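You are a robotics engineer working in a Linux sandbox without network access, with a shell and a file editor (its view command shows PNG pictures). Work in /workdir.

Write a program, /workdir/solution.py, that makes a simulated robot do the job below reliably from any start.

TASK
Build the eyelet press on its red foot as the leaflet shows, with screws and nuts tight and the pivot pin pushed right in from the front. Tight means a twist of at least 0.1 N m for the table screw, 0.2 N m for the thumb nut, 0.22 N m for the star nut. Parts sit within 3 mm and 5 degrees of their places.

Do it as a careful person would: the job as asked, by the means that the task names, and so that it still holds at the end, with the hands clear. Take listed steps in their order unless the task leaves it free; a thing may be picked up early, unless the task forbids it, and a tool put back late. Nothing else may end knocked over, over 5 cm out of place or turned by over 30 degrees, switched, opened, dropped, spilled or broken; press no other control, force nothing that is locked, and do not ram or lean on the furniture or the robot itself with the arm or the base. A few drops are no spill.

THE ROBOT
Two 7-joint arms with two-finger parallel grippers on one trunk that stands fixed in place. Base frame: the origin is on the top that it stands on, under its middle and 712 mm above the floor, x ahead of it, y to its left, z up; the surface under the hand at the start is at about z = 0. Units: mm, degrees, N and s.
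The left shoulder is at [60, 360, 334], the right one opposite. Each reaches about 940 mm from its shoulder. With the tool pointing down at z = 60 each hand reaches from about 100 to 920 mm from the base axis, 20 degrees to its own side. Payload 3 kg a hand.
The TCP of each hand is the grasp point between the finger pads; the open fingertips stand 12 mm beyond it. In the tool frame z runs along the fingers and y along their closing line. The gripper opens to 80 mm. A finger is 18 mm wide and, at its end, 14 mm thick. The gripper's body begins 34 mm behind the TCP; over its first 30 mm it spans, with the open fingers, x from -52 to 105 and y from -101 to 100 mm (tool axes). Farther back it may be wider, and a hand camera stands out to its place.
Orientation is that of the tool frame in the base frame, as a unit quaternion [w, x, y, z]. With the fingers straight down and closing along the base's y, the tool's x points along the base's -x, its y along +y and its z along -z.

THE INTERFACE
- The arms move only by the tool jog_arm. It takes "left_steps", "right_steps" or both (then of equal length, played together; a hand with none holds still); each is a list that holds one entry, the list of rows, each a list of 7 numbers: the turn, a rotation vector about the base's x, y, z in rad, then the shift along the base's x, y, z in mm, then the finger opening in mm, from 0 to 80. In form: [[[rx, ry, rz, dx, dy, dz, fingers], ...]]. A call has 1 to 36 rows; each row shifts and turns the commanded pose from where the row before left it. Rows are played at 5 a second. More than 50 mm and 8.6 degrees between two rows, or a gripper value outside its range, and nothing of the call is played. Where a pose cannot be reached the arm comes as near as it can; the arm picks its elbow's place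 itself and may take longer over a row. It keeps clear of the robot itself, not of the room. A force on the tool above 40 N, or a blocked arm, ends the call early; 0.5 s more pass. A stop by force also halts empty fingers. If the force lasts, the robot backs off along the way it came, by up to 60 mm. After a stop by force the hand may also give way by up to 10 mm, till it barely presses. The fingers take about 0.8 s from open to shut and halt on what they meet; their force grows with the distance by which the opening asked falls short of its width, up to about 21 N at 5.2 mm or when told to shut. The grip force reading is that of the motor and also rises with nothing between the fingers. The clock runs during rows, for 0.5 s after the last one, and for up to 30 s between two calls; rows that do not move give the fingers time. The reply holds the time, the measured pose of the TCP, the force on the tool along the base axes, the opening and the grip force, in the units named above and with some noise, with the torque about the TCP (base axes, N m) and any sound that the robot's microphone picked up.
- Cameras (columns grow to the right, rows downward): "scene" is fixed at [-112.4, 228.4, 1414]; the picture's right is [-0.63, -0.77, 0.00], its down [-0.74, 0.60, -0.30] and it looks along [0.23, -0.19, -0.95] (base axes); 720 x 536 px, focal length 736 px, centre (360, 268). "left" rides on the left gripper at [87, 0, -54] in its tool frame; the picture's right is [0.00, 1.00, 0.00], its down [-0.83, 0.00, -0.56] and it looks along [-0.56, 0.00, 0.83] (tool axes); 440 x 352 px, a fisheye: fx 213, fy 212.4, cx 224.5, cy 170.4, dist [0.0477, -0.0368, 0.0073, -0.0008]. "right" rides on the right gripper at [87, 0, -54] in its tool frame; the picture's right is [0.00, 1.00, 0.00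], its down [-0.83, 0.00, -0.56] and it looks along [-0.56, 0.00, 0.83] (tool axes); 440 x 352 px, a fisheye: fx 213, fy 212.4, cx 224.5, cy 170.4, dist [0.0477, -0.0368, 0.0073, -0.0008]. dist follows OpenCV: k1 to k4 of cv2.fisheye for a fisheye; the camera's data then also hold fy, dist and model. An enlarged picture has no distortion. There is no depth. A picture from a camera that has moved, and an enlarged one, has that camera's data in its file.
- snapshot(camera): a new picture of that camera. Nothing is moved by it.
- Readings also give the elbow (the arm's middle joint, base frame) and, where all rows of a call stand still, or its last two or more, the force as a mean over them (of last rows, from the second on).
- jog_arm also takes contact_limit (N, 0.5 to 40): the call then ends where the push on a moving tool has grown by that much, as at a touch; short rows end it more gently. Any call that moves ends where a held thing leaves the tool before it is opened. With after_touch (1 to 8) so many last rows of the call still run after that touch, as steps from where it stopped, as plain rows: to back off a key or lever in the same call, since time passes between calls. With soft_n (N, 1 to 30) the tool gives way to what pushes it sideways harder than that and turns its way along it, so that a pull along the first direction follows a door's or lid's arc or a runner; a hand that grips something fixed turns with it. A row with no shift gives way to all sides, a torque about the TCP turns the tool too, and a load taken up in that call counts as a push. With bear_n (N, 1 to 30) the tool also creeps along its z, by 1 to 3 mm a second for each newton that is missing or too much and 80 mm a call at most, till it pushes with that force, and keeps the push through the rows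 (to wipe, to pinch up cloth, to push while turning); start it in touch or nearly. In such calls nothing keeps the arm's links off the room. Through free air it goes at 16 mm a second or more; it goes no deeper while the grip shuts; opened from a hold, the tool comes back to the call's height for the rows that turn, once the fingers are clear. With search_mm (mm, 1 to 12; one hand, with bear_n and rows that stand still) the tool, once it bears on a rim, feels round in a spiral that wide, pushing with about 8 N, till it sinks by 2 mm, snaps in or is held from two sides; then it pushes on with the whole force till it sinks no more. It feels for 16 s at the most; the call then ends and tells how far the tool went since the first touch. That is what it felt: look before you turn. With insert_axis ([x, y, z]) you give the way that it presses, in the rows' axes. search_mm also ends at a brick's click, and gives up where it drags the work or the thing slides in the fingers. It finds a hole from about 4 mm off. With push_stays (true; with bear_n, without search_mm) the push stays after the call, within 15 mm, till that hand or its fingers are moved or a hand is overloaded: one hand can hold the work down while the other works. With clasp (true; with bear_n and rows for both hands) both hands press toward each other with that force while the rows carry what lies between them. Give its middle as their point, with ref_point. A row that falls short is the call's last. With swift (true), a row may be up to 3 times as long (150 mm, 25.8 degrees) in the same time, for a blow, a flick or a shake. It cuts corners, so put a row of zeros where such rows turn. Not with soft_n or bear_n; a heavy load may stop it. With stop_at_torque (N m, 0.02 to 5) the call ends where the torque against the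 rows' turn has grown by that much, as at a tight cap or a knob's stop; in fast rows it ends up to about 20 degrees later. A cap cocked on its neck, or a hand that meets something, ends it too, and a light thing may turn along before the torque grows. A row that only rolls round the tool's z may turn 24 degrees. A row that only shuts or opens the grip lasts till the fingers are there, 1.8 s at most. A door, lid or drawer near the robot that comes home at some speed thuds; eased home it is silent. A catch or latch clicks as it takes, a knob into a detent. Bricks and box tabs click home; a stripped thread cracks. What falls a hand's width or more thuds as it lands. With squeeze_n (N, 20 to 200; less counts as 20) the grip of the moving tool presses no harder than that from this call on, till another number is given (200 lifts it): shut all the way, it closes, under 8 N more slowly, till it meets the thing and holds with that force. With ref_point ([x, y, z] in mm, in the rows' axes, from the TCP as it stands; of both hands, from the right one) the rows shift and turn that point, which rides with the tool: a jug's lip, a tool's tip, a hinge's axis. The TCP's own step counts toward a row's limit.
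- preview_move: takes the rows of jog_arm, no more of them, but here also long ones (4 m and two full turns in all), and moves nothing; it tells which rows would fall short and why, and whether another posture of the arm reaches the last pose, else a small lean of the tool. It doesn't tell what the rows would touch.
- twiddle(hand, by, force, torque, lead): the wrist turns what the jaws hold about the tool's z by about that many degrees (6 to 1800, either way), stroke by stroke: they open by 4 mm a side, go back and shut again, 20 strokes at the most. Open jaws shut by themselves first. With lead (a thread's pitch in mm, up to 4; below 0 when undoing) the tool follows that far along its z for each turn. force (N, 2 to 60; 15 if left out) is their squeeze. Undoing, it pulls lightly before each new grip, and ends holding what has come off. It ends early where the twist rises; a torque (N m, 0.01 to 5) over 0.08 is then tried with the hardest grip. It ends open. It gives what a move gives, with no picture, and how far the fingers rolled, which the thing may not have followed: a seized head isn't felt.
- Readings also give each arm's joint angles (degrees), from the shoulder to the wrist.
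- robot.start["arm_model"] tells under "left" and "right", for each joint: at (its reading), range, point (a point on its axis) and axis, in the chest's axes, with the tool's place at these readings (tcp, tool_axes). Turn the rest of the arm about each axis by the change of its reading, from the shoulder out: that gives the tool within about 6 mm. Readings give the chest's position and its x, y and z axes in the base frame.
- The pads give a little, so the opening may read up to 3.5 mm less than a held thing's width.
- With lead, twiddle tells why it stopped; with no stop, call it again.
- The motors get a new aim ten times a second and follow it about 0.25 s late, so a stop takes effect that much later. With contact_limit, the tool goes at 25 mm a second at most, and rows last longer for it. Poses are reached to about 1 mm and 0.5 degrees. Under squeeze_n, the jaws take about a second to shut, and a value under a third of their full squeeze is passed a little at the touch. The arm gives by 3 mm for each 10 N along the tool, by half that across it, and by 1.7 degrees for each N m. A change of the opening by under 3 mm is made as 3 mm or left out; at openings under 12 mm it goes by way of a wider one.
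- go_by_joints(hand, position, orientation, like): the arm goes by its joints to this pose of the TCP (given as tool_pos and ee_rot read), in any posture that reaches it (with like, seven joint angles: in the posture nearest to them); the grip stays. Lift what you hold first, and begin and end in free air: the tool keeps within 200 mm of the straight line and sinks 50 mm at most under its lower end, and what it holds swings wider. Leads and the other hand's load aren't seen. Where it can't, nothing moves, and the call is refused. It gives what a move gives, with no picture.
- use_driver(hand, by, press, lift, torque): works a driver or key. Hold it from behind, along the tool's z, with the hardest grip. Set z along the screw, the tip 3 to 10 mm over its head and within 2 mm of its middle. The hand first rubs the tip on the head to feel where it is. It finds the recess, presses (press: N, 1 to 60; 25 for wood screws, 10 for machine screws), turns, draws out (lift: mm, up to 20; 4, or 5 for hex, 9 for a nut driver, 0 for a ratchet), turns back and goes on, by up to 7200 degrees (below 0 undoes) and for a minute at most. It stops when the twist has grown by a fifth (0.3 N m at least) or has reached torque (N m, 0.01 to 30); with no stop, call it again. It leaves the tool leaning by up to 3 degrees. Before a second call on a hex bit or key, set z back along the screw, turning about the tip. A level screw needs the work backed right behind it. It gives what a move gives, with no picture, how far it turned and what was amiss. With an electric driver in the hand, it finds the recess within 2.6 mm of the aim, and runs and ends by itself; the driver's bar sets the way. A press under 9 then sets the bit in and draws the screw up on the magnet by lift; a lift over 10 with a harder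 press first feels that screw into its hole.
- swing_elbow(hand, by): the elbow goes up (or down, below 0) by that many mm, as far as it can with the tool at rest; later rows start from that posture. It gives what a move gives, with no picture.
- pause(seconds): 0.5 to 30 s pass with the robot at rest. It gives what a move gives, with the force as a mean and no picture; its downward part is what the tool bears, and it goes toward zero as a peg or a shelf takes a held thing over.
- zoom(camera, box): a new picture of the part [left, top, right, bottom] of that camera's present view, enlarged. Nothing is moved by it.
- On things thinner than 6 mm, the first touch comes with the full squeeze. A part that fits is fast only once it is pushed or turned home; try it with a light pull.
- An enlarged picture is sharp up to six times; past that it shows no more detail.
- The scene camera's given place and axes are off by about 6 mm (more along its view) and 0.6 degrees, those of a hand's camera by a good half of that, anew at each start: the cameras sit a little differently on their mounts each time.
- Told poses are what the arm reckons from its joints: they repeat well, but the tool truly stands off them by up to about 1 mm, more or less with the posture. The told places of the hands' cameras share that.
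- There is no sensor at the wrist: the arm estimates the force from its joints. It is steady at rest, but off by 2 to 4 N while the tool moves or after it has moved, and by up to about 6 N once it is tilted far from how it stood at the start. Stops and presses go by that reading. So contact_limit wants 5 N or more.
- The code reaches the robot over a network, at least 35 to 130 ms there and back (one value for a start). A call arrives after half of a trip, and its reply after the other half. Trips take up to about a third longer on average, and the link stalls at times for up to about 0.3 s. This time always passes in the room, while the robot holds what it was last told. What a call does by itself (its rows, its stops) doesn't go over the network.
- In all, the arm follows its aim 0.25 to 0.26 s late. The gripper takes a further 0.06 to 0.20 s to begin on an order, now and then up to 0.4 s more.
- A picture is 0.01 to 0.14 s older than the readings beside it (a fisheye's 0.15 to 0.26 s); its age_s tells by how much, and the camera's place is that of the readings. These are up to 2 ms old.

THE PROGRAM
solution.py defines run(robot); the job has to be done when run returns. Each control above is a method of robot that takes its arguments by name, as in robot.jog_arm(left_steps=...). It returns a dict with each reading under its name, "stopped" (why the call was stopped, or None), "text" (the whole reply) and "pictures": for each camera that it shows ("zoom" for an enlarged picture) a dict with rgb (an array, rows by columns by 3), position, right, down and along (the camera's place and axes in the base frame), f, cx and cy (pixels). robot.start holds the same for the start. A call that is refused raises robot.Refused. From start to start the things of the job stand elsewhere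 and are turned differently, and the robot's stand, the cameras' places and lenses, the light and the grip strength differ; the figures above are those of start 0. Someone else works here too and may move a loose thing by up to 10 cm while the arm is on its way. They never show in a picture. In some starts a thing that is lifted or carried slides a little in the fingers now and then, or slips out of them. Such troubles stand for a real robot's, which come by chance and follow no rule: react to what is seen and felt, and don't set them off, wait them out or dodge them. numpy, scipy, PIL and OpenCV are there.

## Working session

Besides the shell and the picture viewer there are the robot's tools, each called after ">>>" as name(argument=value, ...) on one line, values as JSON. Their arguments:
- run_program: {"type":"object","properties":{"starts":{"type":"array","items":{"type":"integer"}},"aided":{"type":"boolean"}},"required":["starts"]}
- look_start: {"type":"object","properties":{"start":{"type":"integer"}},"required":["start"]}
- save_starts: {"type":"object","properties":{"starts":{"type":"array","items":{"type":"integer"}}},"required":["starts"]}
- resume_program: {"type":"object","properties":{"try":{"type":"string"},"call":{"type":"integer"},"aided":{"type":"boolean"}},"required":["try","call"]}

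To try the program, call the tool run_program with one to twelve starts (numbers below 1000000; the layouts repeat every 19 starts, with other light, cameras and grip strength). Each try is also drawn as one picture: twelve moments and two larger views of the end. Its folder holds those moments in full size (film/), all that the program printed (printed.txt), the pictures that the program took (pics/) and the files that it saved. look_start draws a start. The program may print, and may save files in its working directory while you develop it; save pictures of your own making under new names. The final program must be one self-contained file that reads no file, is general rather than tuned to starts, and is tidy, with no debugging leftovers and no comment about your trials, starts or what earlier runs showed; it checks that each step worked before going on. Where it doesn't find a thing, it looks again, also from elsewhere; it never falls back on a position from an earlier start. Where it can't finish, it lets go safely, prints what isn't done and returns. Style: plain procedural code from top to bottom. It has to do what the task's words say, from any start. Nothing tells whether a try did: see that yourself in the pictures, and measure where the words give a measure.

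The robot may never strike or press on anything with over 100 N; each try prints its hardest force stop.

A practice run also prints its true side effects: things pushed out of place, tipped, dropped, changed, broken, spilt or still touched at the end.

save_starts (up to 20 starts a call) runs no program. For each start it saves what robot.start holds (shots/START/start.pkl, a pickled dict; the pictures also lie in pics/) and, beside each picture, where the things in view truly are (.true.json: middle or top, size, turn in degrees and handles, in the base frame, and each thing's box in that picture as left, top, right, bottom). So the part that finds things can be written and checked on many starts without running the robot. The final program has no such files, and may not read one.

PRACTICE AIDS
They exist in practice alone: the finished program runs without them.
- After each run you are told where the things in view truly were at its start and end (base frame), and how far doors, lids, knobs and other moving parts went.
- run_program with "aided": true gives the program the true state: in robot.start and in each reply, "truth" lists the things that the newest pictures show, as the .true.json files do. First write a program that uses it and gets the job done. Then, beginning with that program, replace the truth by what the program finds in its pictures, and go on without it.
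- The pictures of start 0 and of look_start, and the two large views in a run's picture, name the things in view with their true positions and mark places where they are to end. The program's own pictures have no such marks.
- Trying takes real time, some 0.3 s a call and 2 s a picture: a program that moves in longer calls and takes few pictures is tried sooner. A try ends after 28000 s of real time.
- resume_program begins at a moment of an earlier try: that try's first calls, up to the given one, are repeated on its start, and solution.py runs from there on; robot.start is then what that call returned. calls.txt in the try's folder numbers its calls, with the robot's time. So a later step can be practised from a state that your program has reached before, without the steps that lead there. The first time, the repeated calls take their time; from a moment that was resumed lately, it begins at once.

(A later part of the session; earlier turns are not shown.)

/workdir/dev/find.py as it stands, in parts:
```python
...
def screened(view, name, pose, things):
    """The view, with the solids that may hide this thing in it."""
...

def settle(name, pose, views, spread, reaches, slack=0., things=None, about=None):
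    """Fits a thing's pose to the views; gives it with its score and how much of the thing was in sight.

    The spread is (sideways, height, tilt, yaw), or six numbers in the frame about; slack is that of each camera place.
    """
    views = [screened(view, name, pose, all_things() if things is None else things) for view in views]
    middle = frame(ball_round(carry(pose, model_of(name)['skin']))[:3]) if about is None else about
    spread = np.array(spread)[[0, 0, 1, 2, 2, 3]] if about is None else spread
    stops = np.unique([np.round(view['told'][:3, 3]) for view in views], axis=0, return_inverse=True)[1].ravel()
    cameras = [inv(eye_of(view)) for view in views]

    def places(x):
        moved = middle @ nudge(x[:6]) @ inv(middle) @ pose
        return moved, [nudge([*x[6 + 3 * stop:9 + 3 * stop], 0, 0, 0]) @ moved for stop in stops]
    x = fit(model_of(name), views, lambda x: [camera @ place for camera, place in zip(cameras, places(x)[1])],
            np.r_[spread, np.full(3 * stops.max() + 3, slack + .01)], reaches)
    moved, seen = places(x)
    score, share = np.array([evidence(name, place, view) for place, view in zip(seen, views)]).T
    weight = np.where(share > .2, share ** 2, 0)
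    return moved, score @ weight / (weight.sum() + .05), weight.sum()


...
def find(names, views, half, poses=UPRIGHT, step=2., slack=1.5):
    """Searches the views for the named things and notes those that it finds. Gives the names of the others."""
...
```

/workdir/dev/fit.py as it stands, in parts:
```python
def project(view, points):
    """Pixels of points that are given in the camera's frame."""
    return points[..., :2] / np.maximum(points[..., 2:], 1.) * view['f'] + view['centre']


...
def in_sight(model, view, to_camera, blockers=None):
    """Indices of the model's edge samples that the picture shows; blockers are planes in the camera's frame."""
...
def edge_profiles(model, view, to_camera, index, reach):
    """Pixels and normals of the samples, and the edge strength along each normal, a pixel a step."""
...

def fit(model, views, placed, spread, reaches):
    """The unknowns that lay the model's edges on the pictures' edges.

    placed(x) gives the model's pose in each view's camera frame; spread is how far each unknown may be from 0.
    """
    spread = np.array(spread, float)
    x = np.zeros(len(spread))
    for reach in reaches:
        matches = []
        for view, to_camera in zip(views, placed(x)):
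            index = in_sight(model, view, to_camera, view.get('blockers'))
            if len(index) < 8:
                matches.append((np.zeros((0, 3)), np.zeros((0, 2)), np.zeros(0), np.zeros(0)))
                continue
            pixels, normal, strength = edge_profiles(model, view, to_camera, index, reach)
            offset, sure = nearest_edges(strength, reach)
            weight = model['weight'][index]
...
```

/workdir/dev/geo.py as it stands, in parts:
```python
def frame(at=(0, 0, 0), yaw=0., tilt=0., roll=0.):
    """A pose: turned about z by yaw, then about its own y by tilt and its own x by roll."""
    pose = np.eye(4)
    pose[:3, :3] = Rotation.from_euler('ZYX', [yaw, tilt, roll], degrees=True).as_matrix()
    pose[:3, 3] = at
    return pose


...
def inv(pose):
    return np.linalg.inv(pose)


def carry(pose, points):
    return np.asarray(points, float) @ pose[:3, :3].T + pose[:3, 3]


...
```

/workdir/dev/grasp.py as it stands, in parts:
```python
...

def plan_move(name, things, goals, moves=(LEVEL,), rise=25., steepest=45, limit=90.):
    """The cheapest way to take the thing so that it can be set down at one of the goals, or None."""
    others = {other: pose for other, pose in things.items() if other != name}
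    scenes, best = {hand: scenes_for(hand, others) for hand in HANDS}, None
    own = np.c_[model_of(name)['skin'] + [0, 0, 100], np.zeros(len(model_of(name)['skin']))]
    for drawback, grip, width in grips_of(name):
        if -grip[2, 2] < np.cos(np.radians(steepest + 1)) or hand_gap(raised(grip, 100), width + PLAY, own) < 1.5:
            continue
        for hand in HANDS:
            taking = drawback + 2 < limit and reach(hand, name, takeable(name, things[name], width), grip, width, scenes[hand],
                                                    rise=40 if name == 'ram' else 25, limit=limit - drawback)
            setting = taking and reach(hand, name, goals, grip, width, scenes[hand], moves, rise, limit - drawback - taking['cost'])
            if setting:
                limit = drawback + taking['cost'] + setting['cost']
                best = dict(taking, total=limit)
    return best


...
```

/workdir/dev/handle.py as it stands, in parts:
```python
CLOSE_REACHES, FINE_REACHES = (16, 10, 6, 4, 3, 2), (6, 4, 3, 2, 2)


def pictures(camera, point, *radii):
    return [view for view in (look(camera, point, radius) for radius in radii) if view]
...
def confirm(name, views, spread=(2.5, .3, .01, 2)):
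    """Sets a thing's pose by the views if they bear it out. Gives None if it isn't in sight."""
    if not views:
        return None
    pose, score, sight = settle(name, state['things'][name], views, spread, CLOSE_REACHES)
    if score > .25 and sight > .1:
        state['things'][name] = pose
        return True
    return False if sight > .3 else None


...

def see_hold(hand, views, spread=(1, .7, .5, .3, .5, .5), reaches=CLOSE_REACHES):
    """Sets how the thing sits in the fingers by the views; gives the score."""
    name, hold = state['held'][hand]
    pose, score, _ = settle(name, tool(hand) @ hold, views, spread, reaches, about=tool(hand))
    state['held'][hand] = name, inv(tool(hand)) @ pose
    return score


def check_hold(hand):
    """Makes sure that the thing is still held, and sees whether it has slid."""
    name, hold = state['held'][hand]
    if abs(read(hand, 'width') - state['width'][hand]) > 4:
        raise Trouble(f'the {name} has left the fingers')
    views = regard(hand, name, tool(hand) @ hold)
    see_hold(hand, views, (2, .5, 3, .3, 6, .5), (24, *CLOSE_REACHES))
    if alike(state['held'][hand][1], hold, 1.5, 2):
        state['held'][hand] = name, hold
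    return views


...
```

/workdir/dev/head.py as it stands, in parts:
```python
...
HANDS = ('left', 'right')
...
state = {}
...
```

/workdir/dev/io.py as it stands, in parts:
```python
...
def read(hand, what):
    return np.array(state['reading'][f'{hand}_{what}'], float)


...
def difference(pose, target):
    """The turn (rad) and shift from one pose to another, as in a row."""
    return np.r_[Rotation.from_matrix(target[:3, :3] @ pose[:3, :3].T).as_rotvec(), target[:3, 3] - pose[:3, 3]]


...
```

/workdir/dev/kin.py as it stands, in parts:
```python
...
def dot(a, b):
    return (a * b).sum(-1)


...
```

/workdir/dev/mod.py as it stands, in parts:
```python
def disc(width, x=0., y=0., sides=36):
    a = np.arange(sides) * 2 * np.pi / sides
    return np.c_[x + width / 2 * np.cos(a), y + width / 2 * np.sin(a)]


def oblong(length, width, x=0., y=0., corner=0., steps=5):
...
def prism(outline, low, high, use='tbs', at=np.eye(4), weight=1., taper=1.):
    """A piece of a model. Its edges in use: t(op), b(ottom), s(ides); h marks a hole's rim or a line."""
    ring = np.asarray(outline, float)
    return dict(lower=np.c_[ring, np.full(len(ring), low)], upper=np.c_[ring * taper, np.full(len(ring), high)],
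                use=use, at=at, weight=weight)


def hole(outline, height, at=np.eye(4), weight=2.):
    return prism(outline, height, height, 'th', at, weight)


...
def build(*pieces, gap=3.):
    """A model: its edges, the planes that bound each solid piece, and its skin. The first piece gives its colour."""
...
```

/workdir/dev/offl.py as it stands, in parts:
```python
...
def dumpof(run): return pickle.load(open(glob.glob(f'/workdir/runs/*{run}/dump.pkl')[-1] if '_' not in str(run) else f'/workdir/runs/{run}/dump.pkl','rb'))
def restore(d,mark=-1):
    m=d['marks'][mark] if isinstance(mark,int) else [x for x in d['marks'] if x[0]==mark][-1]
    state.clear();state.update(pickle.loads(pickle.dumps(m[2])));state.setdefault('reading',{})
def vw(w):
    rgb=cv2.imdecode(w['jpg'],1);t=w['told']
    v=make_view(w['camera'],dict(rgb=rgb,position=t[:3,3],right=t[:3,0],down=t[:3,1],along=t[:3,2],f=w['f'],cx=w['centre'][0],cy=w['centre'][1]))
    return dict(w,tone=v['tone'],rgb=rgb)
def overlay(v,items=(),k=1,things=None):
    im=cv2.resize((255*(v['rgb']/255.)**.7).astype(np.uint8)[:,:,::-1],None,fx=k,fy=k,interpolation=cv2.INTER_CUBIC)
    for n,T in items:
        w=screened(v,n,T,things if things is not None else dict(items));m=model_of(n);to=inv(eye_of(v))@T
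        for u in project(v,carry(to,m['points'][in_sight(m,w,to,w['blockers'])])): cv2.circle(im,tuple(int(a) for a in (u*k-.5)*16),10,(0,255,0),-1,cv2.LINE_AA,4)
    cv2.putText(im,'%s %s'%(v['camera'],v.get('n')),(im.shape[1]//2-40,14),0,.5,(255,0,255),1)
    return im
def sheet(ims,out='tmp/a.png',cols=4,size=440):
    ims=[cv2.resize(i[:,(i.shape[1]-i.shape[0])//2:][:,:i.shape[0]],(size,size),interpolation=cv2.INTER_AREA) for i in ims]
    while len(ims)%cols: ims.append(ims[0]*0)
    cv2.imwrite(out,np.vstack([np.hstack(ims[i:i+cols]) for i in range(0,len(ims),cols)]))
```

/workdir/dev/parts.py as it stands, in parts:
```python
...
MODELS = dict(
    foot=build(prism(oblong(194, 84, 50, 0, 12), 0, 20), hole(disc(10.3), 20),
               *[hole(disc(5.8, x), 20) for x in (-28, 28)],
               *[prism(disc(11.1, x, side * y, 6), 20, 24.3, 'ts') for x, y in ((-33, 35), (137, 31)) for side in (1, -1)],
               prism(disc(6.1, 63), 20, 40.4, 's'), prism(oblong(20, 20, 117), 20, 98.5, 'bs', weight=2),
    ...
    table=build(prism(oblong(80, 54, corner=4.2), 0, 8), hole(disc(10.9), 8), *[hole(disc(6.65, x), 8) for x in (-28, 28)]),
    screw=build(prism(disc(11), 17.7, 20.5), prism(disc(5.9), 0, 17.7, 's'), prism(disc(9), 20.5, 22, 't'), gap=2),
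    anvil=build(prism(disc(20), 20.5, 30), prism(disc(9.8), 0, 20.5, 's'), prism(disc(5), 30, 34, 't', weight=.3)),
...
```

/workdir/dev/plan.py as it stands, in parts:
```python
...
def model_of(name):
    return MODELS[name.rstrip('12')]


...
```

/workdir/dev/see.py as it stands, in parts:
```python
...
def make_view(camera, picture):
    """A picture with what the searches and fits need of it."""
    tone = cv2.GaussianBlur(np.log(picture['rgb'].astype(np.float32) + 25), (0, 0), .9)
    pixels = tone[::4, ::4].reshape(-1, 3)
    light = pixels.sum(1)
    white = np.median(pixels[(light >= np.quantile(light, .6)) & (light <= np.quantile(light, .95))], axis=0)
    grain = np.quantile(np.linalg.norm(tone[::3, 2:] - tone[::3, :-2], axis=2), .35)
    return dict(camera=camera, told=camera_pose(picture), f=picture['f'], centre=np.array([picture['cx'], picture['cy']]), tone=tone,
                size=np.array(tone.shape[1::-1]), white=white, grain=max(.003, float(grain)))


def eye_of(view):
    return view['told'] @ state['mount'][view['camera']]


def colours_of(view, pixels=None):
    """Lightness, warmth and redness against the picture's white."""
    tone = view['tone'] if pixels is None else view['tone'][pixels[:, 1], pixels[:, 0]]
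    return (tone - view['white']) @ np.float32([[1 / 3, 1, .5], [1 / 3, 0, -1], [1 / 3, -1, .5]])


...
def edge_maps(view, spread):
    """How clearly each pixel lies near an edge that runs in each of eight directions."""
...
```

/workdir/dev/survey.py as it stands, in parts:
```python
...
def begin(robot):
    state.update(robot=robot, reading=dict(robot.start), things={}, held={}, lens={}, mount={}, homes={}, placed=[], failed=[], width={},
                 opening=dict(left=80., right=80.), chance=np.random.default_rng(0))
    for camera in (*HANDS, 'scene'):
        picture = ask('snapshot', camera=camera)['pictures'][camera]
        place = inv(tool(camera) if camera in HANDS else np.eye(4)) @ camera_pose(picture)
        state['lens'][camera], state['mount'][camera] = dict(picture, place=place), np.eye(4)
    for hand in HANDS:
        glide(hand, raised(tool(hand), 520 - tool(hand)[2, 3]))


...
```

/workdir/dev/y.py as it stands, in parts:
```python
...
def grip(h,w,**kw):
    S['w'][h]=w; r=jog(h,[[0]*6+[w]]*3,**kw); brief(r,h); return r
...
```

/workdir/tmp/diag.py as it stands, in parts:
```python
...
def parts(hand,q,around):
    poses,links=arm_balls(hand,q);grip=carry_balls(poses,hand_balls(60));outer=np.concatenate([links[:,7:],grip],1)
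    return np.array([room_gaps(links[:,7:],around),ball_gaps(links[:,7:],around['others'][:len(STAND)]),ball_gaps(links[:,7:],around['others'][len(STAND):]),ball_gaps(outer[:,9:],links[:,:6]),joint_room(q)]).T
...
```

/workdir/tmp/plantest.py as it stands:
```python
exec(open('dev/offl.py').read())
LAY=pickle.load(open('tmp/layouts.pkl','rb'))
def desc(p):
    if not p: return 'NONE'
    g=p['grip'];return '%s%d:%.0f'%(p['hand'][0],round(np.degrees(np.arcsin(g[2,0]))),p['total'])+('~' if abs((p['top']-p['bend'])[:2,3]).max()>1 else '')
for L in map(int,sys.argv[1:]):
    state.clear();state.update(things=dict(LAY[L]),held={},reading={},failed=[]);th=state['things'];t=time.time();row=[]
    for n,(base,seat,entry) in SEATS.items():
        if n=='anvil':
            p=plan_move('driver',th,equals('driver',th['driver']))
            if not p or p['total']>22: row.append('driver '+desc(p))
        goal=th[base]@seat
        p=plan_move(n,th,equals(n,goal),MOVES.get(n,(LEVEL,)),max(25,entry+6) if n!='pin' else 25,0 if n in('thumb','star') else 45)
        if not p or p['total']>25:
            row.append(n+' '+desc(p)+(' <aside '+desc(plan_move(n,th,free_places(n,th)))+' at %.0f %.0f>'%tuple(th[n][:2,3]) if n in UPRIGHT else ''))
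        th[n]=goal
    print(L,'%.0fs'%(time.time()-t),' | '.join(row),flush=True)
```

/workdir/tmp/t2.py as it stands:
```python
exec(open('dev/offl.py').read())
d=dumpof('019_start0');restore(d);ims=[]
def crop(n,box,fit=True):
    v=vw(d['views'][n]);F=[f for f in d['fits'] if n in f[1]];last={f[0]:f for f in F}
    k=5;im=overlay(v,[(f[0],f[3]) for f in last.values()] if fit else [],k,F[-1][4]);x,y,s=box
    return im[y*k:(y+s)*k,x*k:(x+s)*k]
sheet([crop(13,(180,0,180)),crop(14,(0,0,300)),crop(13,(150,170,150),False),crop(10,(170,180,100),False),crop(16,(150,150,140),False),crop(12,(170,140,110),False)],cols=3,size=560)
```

```bash
cd /workdir; cat dev/job.py dev/debug.py dev/t2.py dev/offl.py
```

```text
# The leaflet's order: what each part sits on, its seat there, and how far before the seat it first meets something.
SEATS = dict(table=('foot', frame((0, 0, 20)), 0), screw1=('foot', frame((-28, 0, 16)), 12), screw2=('foot', frame((28, 0, 16)), 12),
             anvil=('foot', frame((0, 0, 7.5)), 20.5), guide=('foot', frame((59, 0, 20)), 20.5),
             thumb=('foot', frame((63, 0, 30)), 10.5), tube=('foot', frame((117, 0, 20)), 101.5),
             arm=('foot', frame((0, 0, 80)), 41.5), spring=('arm', frame((0, 0, 22)), 3),
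             collar=('foot', frame((117, 0, 102)), 19.5), ram=('arm', frame((0, 0, -31.5)), 79.5),
             star=('foot', frame((117, 0, 110)), 11.5), lever=('arm', frame((50.3, 0, 65)), 25),
             pin=('arm', frame((50.3, -12.7, 65)), 36))
# For each nut: the pitch of its thread, the degrees of a stroke, and the torque that ends it.
NUTS = dict(thumb=(1., 70, .35), star=(1.25, 120, .45))
# Moves from the seat that the hand needs room for.
MOVES = dict(tube=[frame((0, 0, 13))], pin=[frame((0, -41, 0)), LEVEL],
             **{name: [frame(yaw=-share * nut[1]) for share in (0, .5, 1)] for name, nut in NUTS.items()})


def seat_of(name):
    base, seat, _ = SEATS[name]
    return state['things'][base] @ seat


def aim(hand, name, turn, way):
    """Lines the held part up just before its seat; gives the tool's pose with the part seated."""
    base, _, entry = SEATS[name]
    for _ in range(3):
        views = pictures(hand, seat_of(name)[:3, 3] - way * entry, 50, 100) + check_hold(hand)
        see_hold(hand, views, (1, .7, .3, .3, .3, .3), FINE_REACHES)
        seen = settle(base, state['things'][base], views, (1.5, .3, .01, .4), CLOSE_REACHES)[0]
        target = seen @ SEATS[name][1] @ turn @ inv(state['held'][hand][1])
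        ready = frame(-way * (entry + 4)) @ target
        done = alike(tool(hand), ready, 2.5, 1)
        line_up(hand, ready)
        if done:
            break
    return target


def push_home(hand, target, way, force=10, enough=1.2):
    """Moves the tool along the way to the target, and feels for the opening if it's stopped. Gives what is left of the way."""
    def left():
        return (target - tool(hand))[:3, 3] @ way
    for _ in range(3):
        advance(hand, way, left() + 3)
        if left() > enough:
            jog(hand, [STILL] * 5, bear_n=force, search_mm=4, insert_axis=way.tolist())
        if left() < enough:
            break
    return left()


def screw_down(hand, name, target):
    """Turns a nut down its stud, stroke by stroke, till it is tight."""
    pitch, stroke, torque = NUTS[name]
    height = (tool(hand) - target)[2, 3]
    for _ in range(int(360 * (height / pitch + 3) / stroke)):
        sink = min(max(height, 0), pitch * stroke / 360)
        height -= sink
        count = int(np.ceil(stroke / (20 if height > 2 else 8)))
        stopped = jog(hand, [[0, 0, -np.radians(stroke) / count, 0, 0, -sink / count]] * count + [STILL], stop_at_torque=torque)
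        twist = read(hand, 'ft_torque')[2]
        set_fingers(hand, state['width'][hand] + 9)
        log('stroke', height, stopped and stopped[:60], twist, read(hand, 'ft_torque')[2], read(hand, 'ft_force'), read(hand, 'joint angles'))
        if stopped and height < 3:
            return
        change = difference(tool(hand), raised(target, height))
        jog(hand, [change / np.ceil(stroke / 8)] * int(np.ceil(stroke / 8)) + [STILL])
        set_fingers(hand, 0)
    raise Trouble(f'the {name} nut did not get tight')


def mount(name):
    """Fetches a part and puts it in its seat."""
    entry, moves = SEATS[name][2], MOVES.get(name, [LEVEL])
    way = seat_of(name)[:3, 1] if name == 'pin' else -UP
    rise, goals = 25 if name == 'pin' else max(25, entry + 6) - moves[0][2, 3], equals(name, seat_of(name))
    hand = fetch(name, goals, moves, rise, 0 if name in NUTS else 45)
    mark('held ' + name)
    plan = bring(hand, goals, moves, rise)
    careful(hand, frame(-way * (entry + 5)) @ plan['place'] @ inv(state['held'][hand][1]), 2)
    target = aim(hand, name, inv(seat_of(name)) @ plan['place'], way)
    if name in NUTS:
        advance(hand, way, 12, 6)
        log('nut at', (tool(hand) - target)[2, 3])
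        screw_down(hand, name, target)
    elif name == 'tube':
        push_home(hand, raised(target, 16), way)
    elif push_home(hand, target, way) > 2.5:
        log('NOT HOME')
    let_go(hand)
    state['things'][name] = plan['place']
    state['placed'].append(name)
    views = withdraw(plan, name)
    for view in views:
        pose, score, sight = settle(name, plan['place'], [view], (1.5, 2, 2, 2), CLOSE_REACHES)
        base = settle(SEATS[name][0], state['things'][SEATS[name][0]], [view], (1.5, .3, .01, .4), CLOSE_REACHES)
        log('CHECK', name, pp(inv(base[0] @ inv(state['things'][SEATS[name][0]]) @ plan['place']) @ pose), '%.2f %.2f base %.2f' % (score, sight, base[1]))


# ---- development only ----
import pickle, time, functools, traceback
np.set_printoptions(precision=2, suppress=True, linewidth=170)
LOG = open('log.txt', 'w'); VIEWS = []; T0 = time.time(); CALLS = [0]
def log(*a): print('[%d %.0fs]' % (CALLS[0], state.get('reading', {}).get('clock', 0)), *a, file=LOG, flush=True)
def pp(T): return '(%.1f %.1f %.1f | %.1f %.1f %.1f)' % (*T[:3, 3], *Rotation.from_matrix(T[:3, :3]).as_euler('ZYX', degrees=True))
def short(a):
    if isinstance(a, np.ndarray): return pp(a) if a.shape == (4, 4) else str(a) if a.size < 9 else '<arr>'
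    if isinstance(a, (list, tuple)): return '[' + ' '.join(short(x) for x in a) + ']' if len(a) < 9 else '<%d>' % len(a)
    if isinstance(a, dict) and 'grip' in a: return '<%s tilt %.0f cost %.0f %.0f wait %.0f at %s top %s>' % (a['hand'], np.degrees(np.arcsin(a['grip'][2, 0])), a['cost'], a.get('total', 0), a['wait'][0], pp(a['place'] @ a['grip'] @ FLIP), a['top'][:3, 3].round())
    if isinstance(a, dict): return '<view>' if 'tone' in a else '{' + ' '.join(f'{k}={short(v)}' for k, v in a.items()) + '}' if len(a) < 9 and 'tree' not in a else '<dict>'
    return '%.2f' % a if isinstance(a, float) else str(a)
def traced(*names):
    for n in names:
        def wrap(f):
            @functools.wraps(f)
            def g(*a, **k):
                t = time.process_time()
                try: r = f(*a, **k)
                except Exception as e: log(f.__name__, *map(short, a), 'RAISED', repr(e)); raise
                log(f.__name__, *map(short, a), short(k) if k else '', '->', short(r), 'cpu %.1f' % (time.process_time() - t)); return r
            return g
        globals()[n] = wrap(globals()[n])
_ask, _make_view, _look = ask, make_view, look
def ask(control, **k):
    try: r = _ask(control, **k)
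    except state['robot'].Refused as e: log('REFUSED', control, str(e)[:200]); raise
    CALLS[0] += 1
    extra = [l for l in r['text'].split('\n') if l and not l.startswith(('left_', 'right_', 'chest', 'clock', 'stops so far', 'left joints allow', 'right joints allow'))]
    if control != 'zoom' and control != 'snapshot' and (extra or r.get('stopped')): log('  >', control, ' / '.join(extra)[:400])
    return r
def make_view(camera, picture): return dict(_make_view(camera, picture), rgb=picture['rgb'])
def look(*a):
    v = _look(*a)
    if v:
        v['n'] = len(VIEWS); w = {k: x for k, x in v.items() if k not in ('tone', 'rgb')}
        VIEWS.append(dict(w, jpg=cv2.imencode('.webp', v['rgb'], [cv2.IMWRITE_WEBP_QUALITY, 97])[1], call=CALLS[0]))
    return v
def snapshot_state():
    s = {k: v for k, v in state.items() if k not in ('robot', 'reading', 'lens', 'rated')}
    s['lens'] = {c: {k: v for k, v in l.items() if k != 'rgb'} | dict(shape=l['rgb'].shape) for c, l in state['lens'].items()}
    return pickle.loads(pickle.dumps(s))
MARKS = []
def mark(tag): MARKS.append((tag, CALLS[0], snapshot_state())); log('MARK', tag)
def finish():
    mark('end'); pickle.dump(dict(views=VIEWS, marks=MARKS, fits=FITS), open('dump.pkl', 'wb'))
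    log('real %.0f cpu %.0f' % (time.time() - T0, time.process_time()))

_settle = settle
QUIET = [0]
def settle(name, pose, views, spread, *a, **k):
    r = _settle(name, pose, views, spread, *a, **k)
    if not QUIET[0]:
        d = difference(pose, r[0]); R = k['about'][:3, :3] if k.get('about') is not None else np.eye(3)
        log('   fit', name, [v.get('n') for v in views], 'hold' if k.get('about') is not None else '', 'd', d[3:] @ R, np.degrees(d[:3] @ R), 'score %.2f sight %.2f' % r[1:])
        FITS.append((name, [v.get('n') for v in views], pose, r[0], k.get('things') or all_things(), CALLS[0]))
    return r
FITS = []
_find = find
def find(*a, **k):
    QUIET[0] += 1
    try: r = _find(*a, **k)
    finally: QUIET[0] -= 1
    for n in a[0]:
        R = sorted([x for x in state['rated'] if x[1] == n], key=lambda x: -x[0])
        log('   found', n, 'MISSING' if n in r else pp(state['things'][n]), ' '.join('%.2f' % x[0] + ('*' if n not in r and np.linalg.norm((x[2] - state['things'][n])[:3, 3]) < 10 else '') for x in R))
    return r
def resume(robot, blob):
    import base64, zlib
    CALLS[0] = FIRST_CALL
    state.update(pickle.loads(zlib.decompress(base64.b64decode(blob))), robot=robot, reading=dict(robot.start))
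    for l in state['lens'].values(): l['rgb'] = np.zeros(l['shape'], np.uint8)
traced('plan_move', 'take', 'bring', 'aim', 'push_home', 'set_down', 'make_room')
def run(robot):
    try:
        if 'BLOB' in globals(): resume(robot, BLOB)
        else: begin(robot); take_stock(); mark('stock')
        for name in SEATS:
            if name not in state['placed']: mount(name); mark('done ' + name)
    except Exception: log(traceback.format_exc()); print('FAILED', traceback.format_exc()[-200:])
    finish()
# offline: loads all final modules; restore(run, mark) sets state from a dump
import pickle,time,sys,glob,os
for f in 'head geo kin mod parts fit see body io plan find survey grasp handle drive job'.split():
    if os.path.exists(f'/workdir/dev/{f}.py'): exec(compile(open(f'/workdir/dev/{f}.py').read(),f+'.py','exec'))
np.set_printoptions(precision=2,suppress=True,linewidth=170)
def pp(T): return '(%.1f %.1f %.1f | %.1f %.1f %.1f)' % (*T[:3, 3], *Rotation.from_matrix(T[:3, :3]).as_euler('ZYX', degrees=True))
def dumpof(run): return pickle.load(open(glob.glob(f'/workdir/runs/*{run}/dump.pkl')[-1] if '_' not in str(run) else f'/workdir/runs/{run}/dump.pkl','rb'))
def restore(d,mark=-1):
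    m=d['marks'][mark] if isinstance(mark,int) else [x for x in d['marks'] if x[0]==mark][-1]
    state.clear();state.update(pickle.loads(pickle.dumps(m[2])));state.setdefault('reading',{})
def vw(w):
    rgb=cv2.imdecode(w['jpg'],1);t=w['told']
    v=make_view(w['camera'],dict(rgb=rgb,position=t[:3,3],right=t[:3,0],down=t[:3,1],along=t[:3,2],f=w['f'],cx=w['centre'][0],cy=w['centre'][1]))
    return dict(w,tone=v['tone'],rgb=rgb)
def overlay(v,items=(),k=1,things=None):
    im=cv2.resize((255*(v['rgb']/255.)**.7).astype(np.uint8)[:,:,::-1],None,fx=k,fy=k,interpolation=cv2.INTER_CUBIC)
    for n,T in items:
        w=screened(v,n,T,things if things is not None else dict(items));m=model_of(n);to=inv(eye_of(v))@T
        for u in project(v,carry(to,m['points'][in_sight(m,w,to,w['blockers'])])): cv2.circle(im,tuple(int(a) for a in (u*k-.5)*16),10,(0,255,0),-1,cv2.LINE_AA,4)
    cv2.putText(im,'%s %s'%(v['camera'],v.get('n')),(im.shape[1]//2-40,14),0,.5,(255,0,255),1)
    return im
def sheet(ims,out='tmp/a.png',cols=4,size=440):
    ims=[cv2.resize(i[:,(i.shape[1]-i.shape[0])//2:][:,:i.shape[0]],(size,size),interpolation=cv2.INTER_AREA) for i in ims]
    while len(ims)%cols: ims.append(ims[0]*0)
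    cv2.imwrite(out,np.vstack([np.hstack(ims[i:i+cols]) for i in range(0,len(ims),cols)]))
```

```bash
cd /workdir; ls runs | tail -5; cat > tmp/footz.py <<'E'
exec(open('dev/offl.py').read())
d=dumpof(sys.argv[1]);restore(d,'stock')
V=[w for w in d['views'] if w['camera']!='scene' and w['told'][2,3]<420 and w['call']<135]
print([(w['n'],w['camera'],w['told'][:3,3].round().tolist()) for w in V])
V=[vw(w) for w in V]
subs=dict(top=[prism(oblong(194,84,50,0,12),0,20,'t')],bottom=[prism(oblong(194,84,50,0,12),0,20,'b')],
 holes=[prism(oblong(194,84,50,0,12),0,20,''),hole(disc(10.3),20),*[hole(disc(5.8,x),20) for x in (-28,28)]],
 postb=[prism(oblong(20,20,117),20,98.5,'b')],postt=[prism(oblong(20,20,117),20,98.5,''),prism(oblong(16.5,16.5,117),98.5,101.7,'t')])
foot=state['things']['foot']
for k,p in subs.items():
    m=build(*p,gap=4)
    for cam in HANDS:
        views=[screened(v,'foot',foot,state['things']) for v in V if v['camera']==cam]
        c=frame((117 if 'post' in k else 50 if k!='holes' else 0,0,0))
        def placed(x):
            S=np.diag([1+x[3]/100,1+x[4]/100,1,1])
            return [inv(eye_of(v))@foot@c@frame(x[:3],x[5])@S@inv(c) for v in views]
        x=fit(m,views,placed,(3,3,5,3,3,1),(10,8,6,4,3,2,2))
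        print(k,cam,x)
E
OMP_NUM_THREADS=1 python tmp/footz.py 018
```

```text
016_start37
017_start0
017_start36
018_start0
019_start0Traceback (most recent call last):
  File "/workdir/tmp/footz.py", line 2, in <module>
    d=dumpof(sys.argv[1]);restore(d,'stock')
  File "<string>", line 7, in dumpof
IndexError: list index out of range
```

```bash
cd /workdir; sed -i 's#runs/\*{run}/dump.pkl#runs/{run}*/dump.pkl#' dev/offl.py; cat tmp/fits.py; OMP_NUM_THREADS=1 python tmp/footz.py 018
```

```text
exec(open('dev/offl.py').read())
r=glob.glob(f'runs/{sys.argv[1]}*')[0][5:];d=dumpof(r);restore(d);ims=[]
for a in sys.argv[2:]:
    n=int(a);v=vw(d['views'][n]);F=[f for f in d['fits'] if n in f[1]]
    last={f[0]:f for f in F}
    ims.append(overlay(v,[(f[0],f[3]) for f in last.values()],2,F[-1][4]) if F else overlay(v,[],2))
sheet(ims,cols=min(3,len(ims)),size=int(os.environ.get('S',520)))
[(77, 'left', [324.0, 14.0, 224.0]), (78, 'left', [324.0, 14.0, 224.0]), (79, 'left', [237.0, -74.0, 304.0]), (80, 'left', [237.0, -74.0, 304.0]), (81, 'left', [325.0, -162.0, 224.0]), (82, 'left', [325.0, -162.0, 224.0]), (83, 'left', [412.0, -74.0, 305.0]), (84, 'left', [412.0, -74.0, 305.0]), (85, 'right', [324.0, 10.0, 223.0]), (86, 'right', [324.0, 10.0, 223.0]), (87, 'right', [238.0, -75.0, 303.0]), (88, 'right', [238.0, -75.0, 303.0]), (89, 'right', [325.0, -162.0, 224.0]), (90, 'right', [325.0, -162.0, 224.0]), (91, 'right', [410.0, -75.0, 303.0]), (92, 'right', [410.0, -75.0, 303.0])]
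top left [ 0.25  0.67 -0.01  0.02 -0.08 -0.26]
top right [-0.05  0.03 -0.03 -0.01 -0.04 -0.01]
bottom left [-0.   -0.59  2.23  0.   -2.23 -0.26]
bottom right [-0.   -1.19  2.14 -0.   -2.25 -0.  ]
holes left [ 0.16  0.97  0.34  0.11  2.   -0.25]
holes right [ 0.19  0.14  1.31  0.25  2.09 -0.04]
postb left [ 0.24  0.12  0.72 -0.02  0.07 -0.03]
postb right [-0.22 -0.49  1.82  0.02 -0.22  0.02]
postt left [ 0.33  0.37  0.58 -0.21 -0.04 -0.08]
postt right [ 0.09  0.14  0.79  0.29 -0.48  0.04]
```

```bash
cd /workdir; python - <<'E'
import re
def sub(f,a,b,n=1):
    s=open(f).read(); assert s.count(a)>=1,(f,a); open(f,'w').write(s.replace(a,b) if n==0 else s.replace(a,b,n))
sub('dev/parts.py',"foot=build(prism(oblong(194, 84, 50, 0, 12), 0, 20), hole(disc(10.3), 20),","foot=build(prism(oblong(194, 84, 50, 0, 12), 1, 19), prism(oblong(190, 80, 50), 19, 20, ''), hole(disc(10.3), 20),")
sub('dev/parts.py',"prism(disc(11.1, x, side * y, 6), 20, 24.3, 'ts')","prism(disc(10.4, x, side * y), 20, 24.3, 't', weight=.3)")
sub('dev/parts.py',"screw=build(prism(disc(11), 17.7, 20.5), prism(disc(5.9), 0, 17.7, 's'), prism(disc(9), 20.5, 22, 't'), gap=2),",
 "screw=build(prism(disc(11), 18, 21.3), prism(disc(5.9), 1, 18, 's'), prism(disc(9), 21.3, 22, ''), prism(disc(4), 0, 1, ''), gap=2),")
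s=open('dev/fit.py').read()
s=s.replace('''def fit(model, views, placed, spread, reaches):
    """The unknowns that lay the model's edges on the pictures' edges.

    placed(x) gives the model's pose in each view's camera frame; spread is how far each unknown may be from 0.
    """
    spread = np.array(spread, float)
    x = np.zeros(len(spread))
''','''def rough_fit(model, views, placed, spread):
    """Of many unknowns drawn within the spread, those that lay most of the model on edges."""
    best, samples = np.zeros(len(spread)), []
    steps = [placed(.1 * e) for e in np.eye(len(best))]
    for k, (view, to_camera) in enumerate(zip(views, placed(best))):
        index = in_sight(model, view, to_camera, view.get('blockers'))
        if len(index) >= 8:
            index = index[::1 + len(index) // 150]
            pixels, normal, _ = edge_profiles(model, view, to_camera, index, 1)
            slopes = 10 * np.array([project(view, carry(step[k], model['points'][index])) - pixels for step in steps])
            kinds = np.round(np.arctan2(normal[:, 1], normal[:, 0]) * 8 / np.pi).astype(int) % 8
            samples.append((np.array(list(edge_maps(view, 1).values())), kinds, pixels, slopes, model['weight'][index]))
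    for share in (1, .5, .25, .1):
        tries = np.r_[[best], best + share * spread * state['chance'].normal(size=(600, len(best)))]
        merit = -.01 * dot(tries / spread, tries / spread)
        for maps, kinds, pixels, slopes, weight in samples:
            spots = np.clip(pixels + np.tensordot(tries, slopes, 1), 0, np.array(maps.shape[:0:-1]) - 1).astype(int)
            merit += maps[kinds, spots[..., 1], spots[..., 0]] @ weight / weight.sum() / len(samples)
        best = tries[merit.argmax()]
    return best


def fit(model, views, placed, spread, reaches=None):
    """The unknowns that lay the model's edges on the pictures' edges.

    placed(x) gives the model's pose in each view's camera frame; spread is how far each unknown may be from 0.
    Edges are sought within each of the reaches (pixels) in turn, or without them within the whole spread.
    """
    spread = np.array(spread, float)
    x = np.zeros(len(spread)) if reaches else rough_fit(model, views, placed, spread)
''').replace("    for reach in reaches:\n","    for reach in reaches or (5, 4, 3, 2, 2):\n")
open('dev/fit.py','w').write(s)
sub('dev/find.py',"def settle(name, pose, views, spread, reaches, slack=0.","def settle(name, pose, views, spread, reaches=None, slack=0.")
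E
cat > tmp/refit.py <<'E'
exec(open('dev/offl.py').read())
d=dumpof(sys.argv[1]);restore(d);ims=[]
for name,ns,p0,p1,things,call in d['fits']:
    if len(sys.argv)>2 and name not in sys.argv[2:]: continue
    if max(ns)>=len(d['views']): continue
    V=[vw(d['views'][n]) for n in ns]
    t=time.time();a=settle(name,p0,V,(2.5,1,.01,1),things=things);t=time.time()-t
    b=settle(name,p0,V,(2.5,1,.01,1),(16,10,6,4,3,2),things=things)
    print(name,ns,'rough',difference(p0,a[0])[3:],'%.2f'%a[1],'old',difference(p0,b[0])[3:],'%.2f'%b[1],'%.2fs'%t)
E
OMP_NUM_THREADS=1 python tmp/refit.py 019
```

```text
table [0] rough [0.63 0.09 0.52] 0.64 old [0.63 0.09 0.51] 0.64 0.04s
table [1] rough [-0.35 -0.47  0.64] 0.64 old [-0.36 -0.48  0.65] 0.64 0.04s
table [2] rough [-0.24 -0.09  0.67] 0.71 old [-0.24 -0.09  0.67] 0.70 0.03s
table [3] rough [0.18 0.1  0.27] 0.74 old [0.18 0.1  0.27] 0.74 0.03s
table [6] rough [ 0.14 -0.09  0.68] 0.69 old [ 0.14 -0.09  0.68] 0.69 0.03s
table [4, 5, 6] rough [ 0.12 -0.3   0.83] 0.70 old [ 0.12 -0.3   0.83] 0.70 0.11s
foot [4, 5, 6] rough [0.29 0.73 1.37] 0.54 old [0.29 0.73 1.37] 0.54 0.10s
table [7] rough [0.47 1.68 1.27] 0.78 old [0.47 1.68 1.27] 0.78 0.03s
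foot [7] rough [0.3  0.59 1.05] 0.23 old [0.26 3.35 1.11] 0.44 0.04s
table [8] rough [0.24 1.2  0.6 ] 0.54 old [0.24 1.2  0.6 ] 0.54 0.03s
foot [8] rough [ 0.07  0.47 -0.01] 0.52 old [ 0.07  0.46 -0.01] 0.52 0.03s
screw1 [9] rough [ 0.2  -1.85  0.02] 0.57 old [-0.82  0.11 -0.06] 0.24 0.03s
screw1 [10] rough [ 1.43 -1.7   0.32] 0.54 old [ 1.43 -1.7   0.33] 0.55 0.03s
screw1 [11] rough [ 1.78 -0.84  0.46] 0.39 old [ 0.65 -0.16  0.18] 0.22 0.03s
screw1 [12] rough [1.88 0.49 0.32] 0.54 old [1.87 0.5  0.32] 0.54 0.03s
screw1 [15] rough [-0.47 -0.06 -0.15] 0.32 old [-0.47 -0.06 -0.15] 0.31 0.03s
screw1 [13, 14, 15] rough [-0.48  0.09 -0.25] 0.40 old [-0.48  0.09 -0.25] 0.40 0.09s
foot [13, 14, 15] rough [1.11 0.2  0.49] 0.58 old [ 0.96  0.66 -0.69] 0.52 0.12s
screw1 [16] rough [1.79 0.23 0.26] 0.38 old [-0.27 -0.45 -0.07] 0.28 0.03s
foot [16] rough [1.69 0.3  0.1 ] 0.00 old [1.68 0.29 0.12] 0.00 0.04s
screw1 [17] rough [1.66 0.05 0.11] 0.35 old [ 0.29 -0.35  0.02] 0.16 0.03s
foot [17] rough [ 1.36 -0.23  0.63] 0.00 old [ 1.35 -0.24  0.67] 0.00 0.04s
screw2 [18] rough [ 0.42 -1.57  0.03] 0.02 old [-0.2  -0.72  0.01] 0.00 0.03s
```

```bash
cd /workdir; cat > tmp/one.py <<'E'
exec(open('dev/offl.py').read())
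d=dumpof(sys.argv[1]);restore(d);ims=[]
for a in sys.argv[2:]:
    n=int(a)
    name,ns,p0,p1,things,call=[f for f in d['fits'] if n in f[1]][0]
    v=vw(d['views'][n]);a=settle(name,p0,[v],(2.5,1,.01,1),things=things)
    px=project(v,carry(inv(eye_of(v))@a[0],model_of(name)['patch'])).astype(int).clip(0,439)
    print(name,a[1:],np.median(colours_of(v,px),axis=0))
    ims.append(overlay(v,[(name,a[0])],2,things))
sheet(ims,cols=len(ims),size=600)
E
OMP_NUM_THREADS=1 python tmp/one.py 019 9 18
```

```text
screw1 (np.float64(0.57097283420966), np.float64(0.6190050654124306)) [-0.55  0.12 -0.02]
screw2 (np.float64(0.017070447455943764), np.float64(0.6190050654124306)) [-0.23 -0.32  0.05]
```

View /workdir/tmp/a.png

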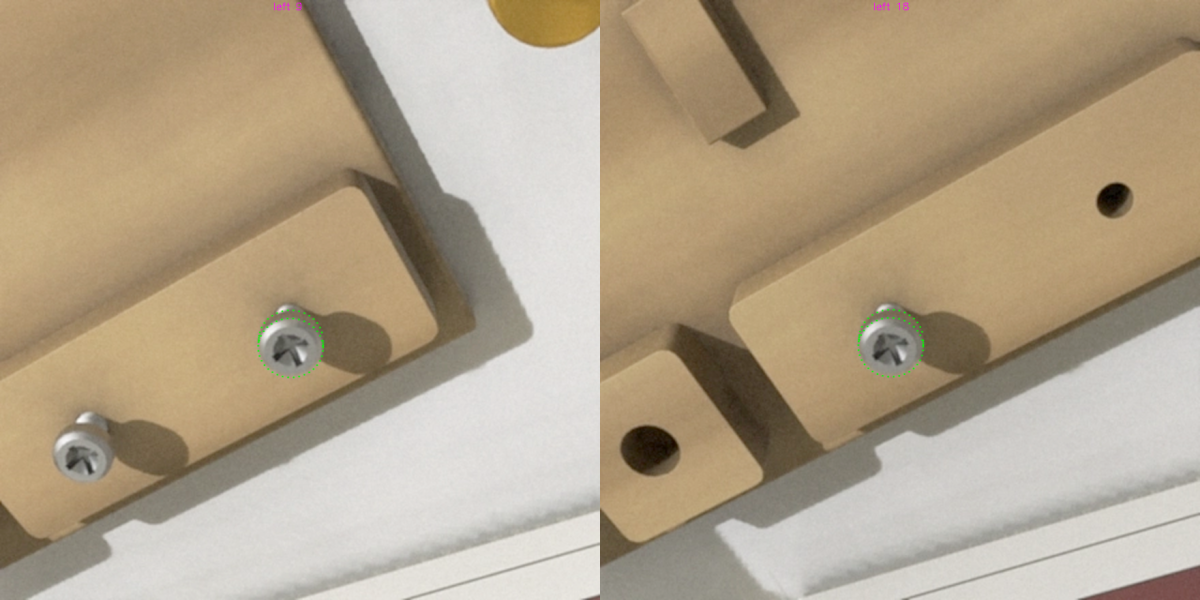

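```bash
cd /workdir; cat > tmp/ed.py <<'E'
def sub(f,a,b,n=1):
    f='/workdir/dev/'+f+'.py'
    s=open(f).read(); assert s.count(a)>=1,(f,a); open(f,'w').write(s.replace(a,b) if n==0 else s.replace(a,b,n))
E
python - <<'E'
exec(open('tmp/ed.py').read())
sub('see',"""    grain = np.q""","""    state['whites'][camera].append(white)
    usual = np.median(state['whites'][camera][:30], axis=0)
    white = white if np.ptp(white - usual) < .12 else usual
    grain = np.q""")
sub('survey',"state['lens'][camera], state['mount'][camera] = dict(picture, place=place), np.eye(4)","state['lens'][camera], state['mount'][camera], state['whites'][camera] = dict(picture, place=place), np.eye(4), []")
sub('survey',"lens={}, mount={},","lens={}, mount={}, whites={},")
sub('offl',"state.setdefault('reading',{})","state.setdefault('reading',{});state.setdefault('whites',dict(left=[],right=[],scene=[]))")
sub('handle',"CLOSE_REACHES, FINE_REACHES = (16, 10, 6, 4, 3, 2), (6, 4, 3, 2, 2)\n\n\n","")
sub('handle',"views, spread, CLOSE_REACHES)","views, spread)")
sub('handle',"spread=(1, .7, .5, .3, .5, .5), reaches=CLOSE_REACHES):","spread=(1, .4, .1, .3, .5, .5)):")
sub('handle',"views, spread, reaches, about","views, spread, about")
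sub('handle',"(2, .5, 3, .3, 6, .5), (24, *CLOSE_REACHES))","(1.5, .3, 2, .3, 4, .3))")
sub('grasp',"rise=25., steepest=45, limit=90.):","rise=25., limit=90.):")
sub('grasp',"if -grip[2, 2] < np.cos(np.radians(steepest + 1)) or hand_gap","if goals[0][1] is not None and for_use and not suits(name, grip) or hand_gap")
E
grep -n "steepest\|REACHES" dev/*.py tmp/plantest.py tmp/diag.py
```

```text
dev/handle.py:157:def fetch(name, goals, moves=(LEVEL,), rise=25., steepest=45):
dev/handle.py:160:        plan = plan_move(name, state['things'], goals, moves, rise, steepest)
dev/job.py:26:        see_hold(hand, views, (1, .7, .3, .3, .3, .3), FINE_REACHES)
dev/job.py:27:        seen = settle(base, state['things'][base], views, (1.5, .3, .01, .4), CLOSE_REACHES)[0]
dev/job.py:93:        pose, score, sight = settle(name, plan['place'], [view], (1.5, 2, 2, 2), CLOSE_REACHES)
dev/job.py:94:        base = settle(SEATS[name][0], state['things'][SEATS[name][0]], [view], (1.5, .3, .01, .4), CLOSE_REACHES)
```

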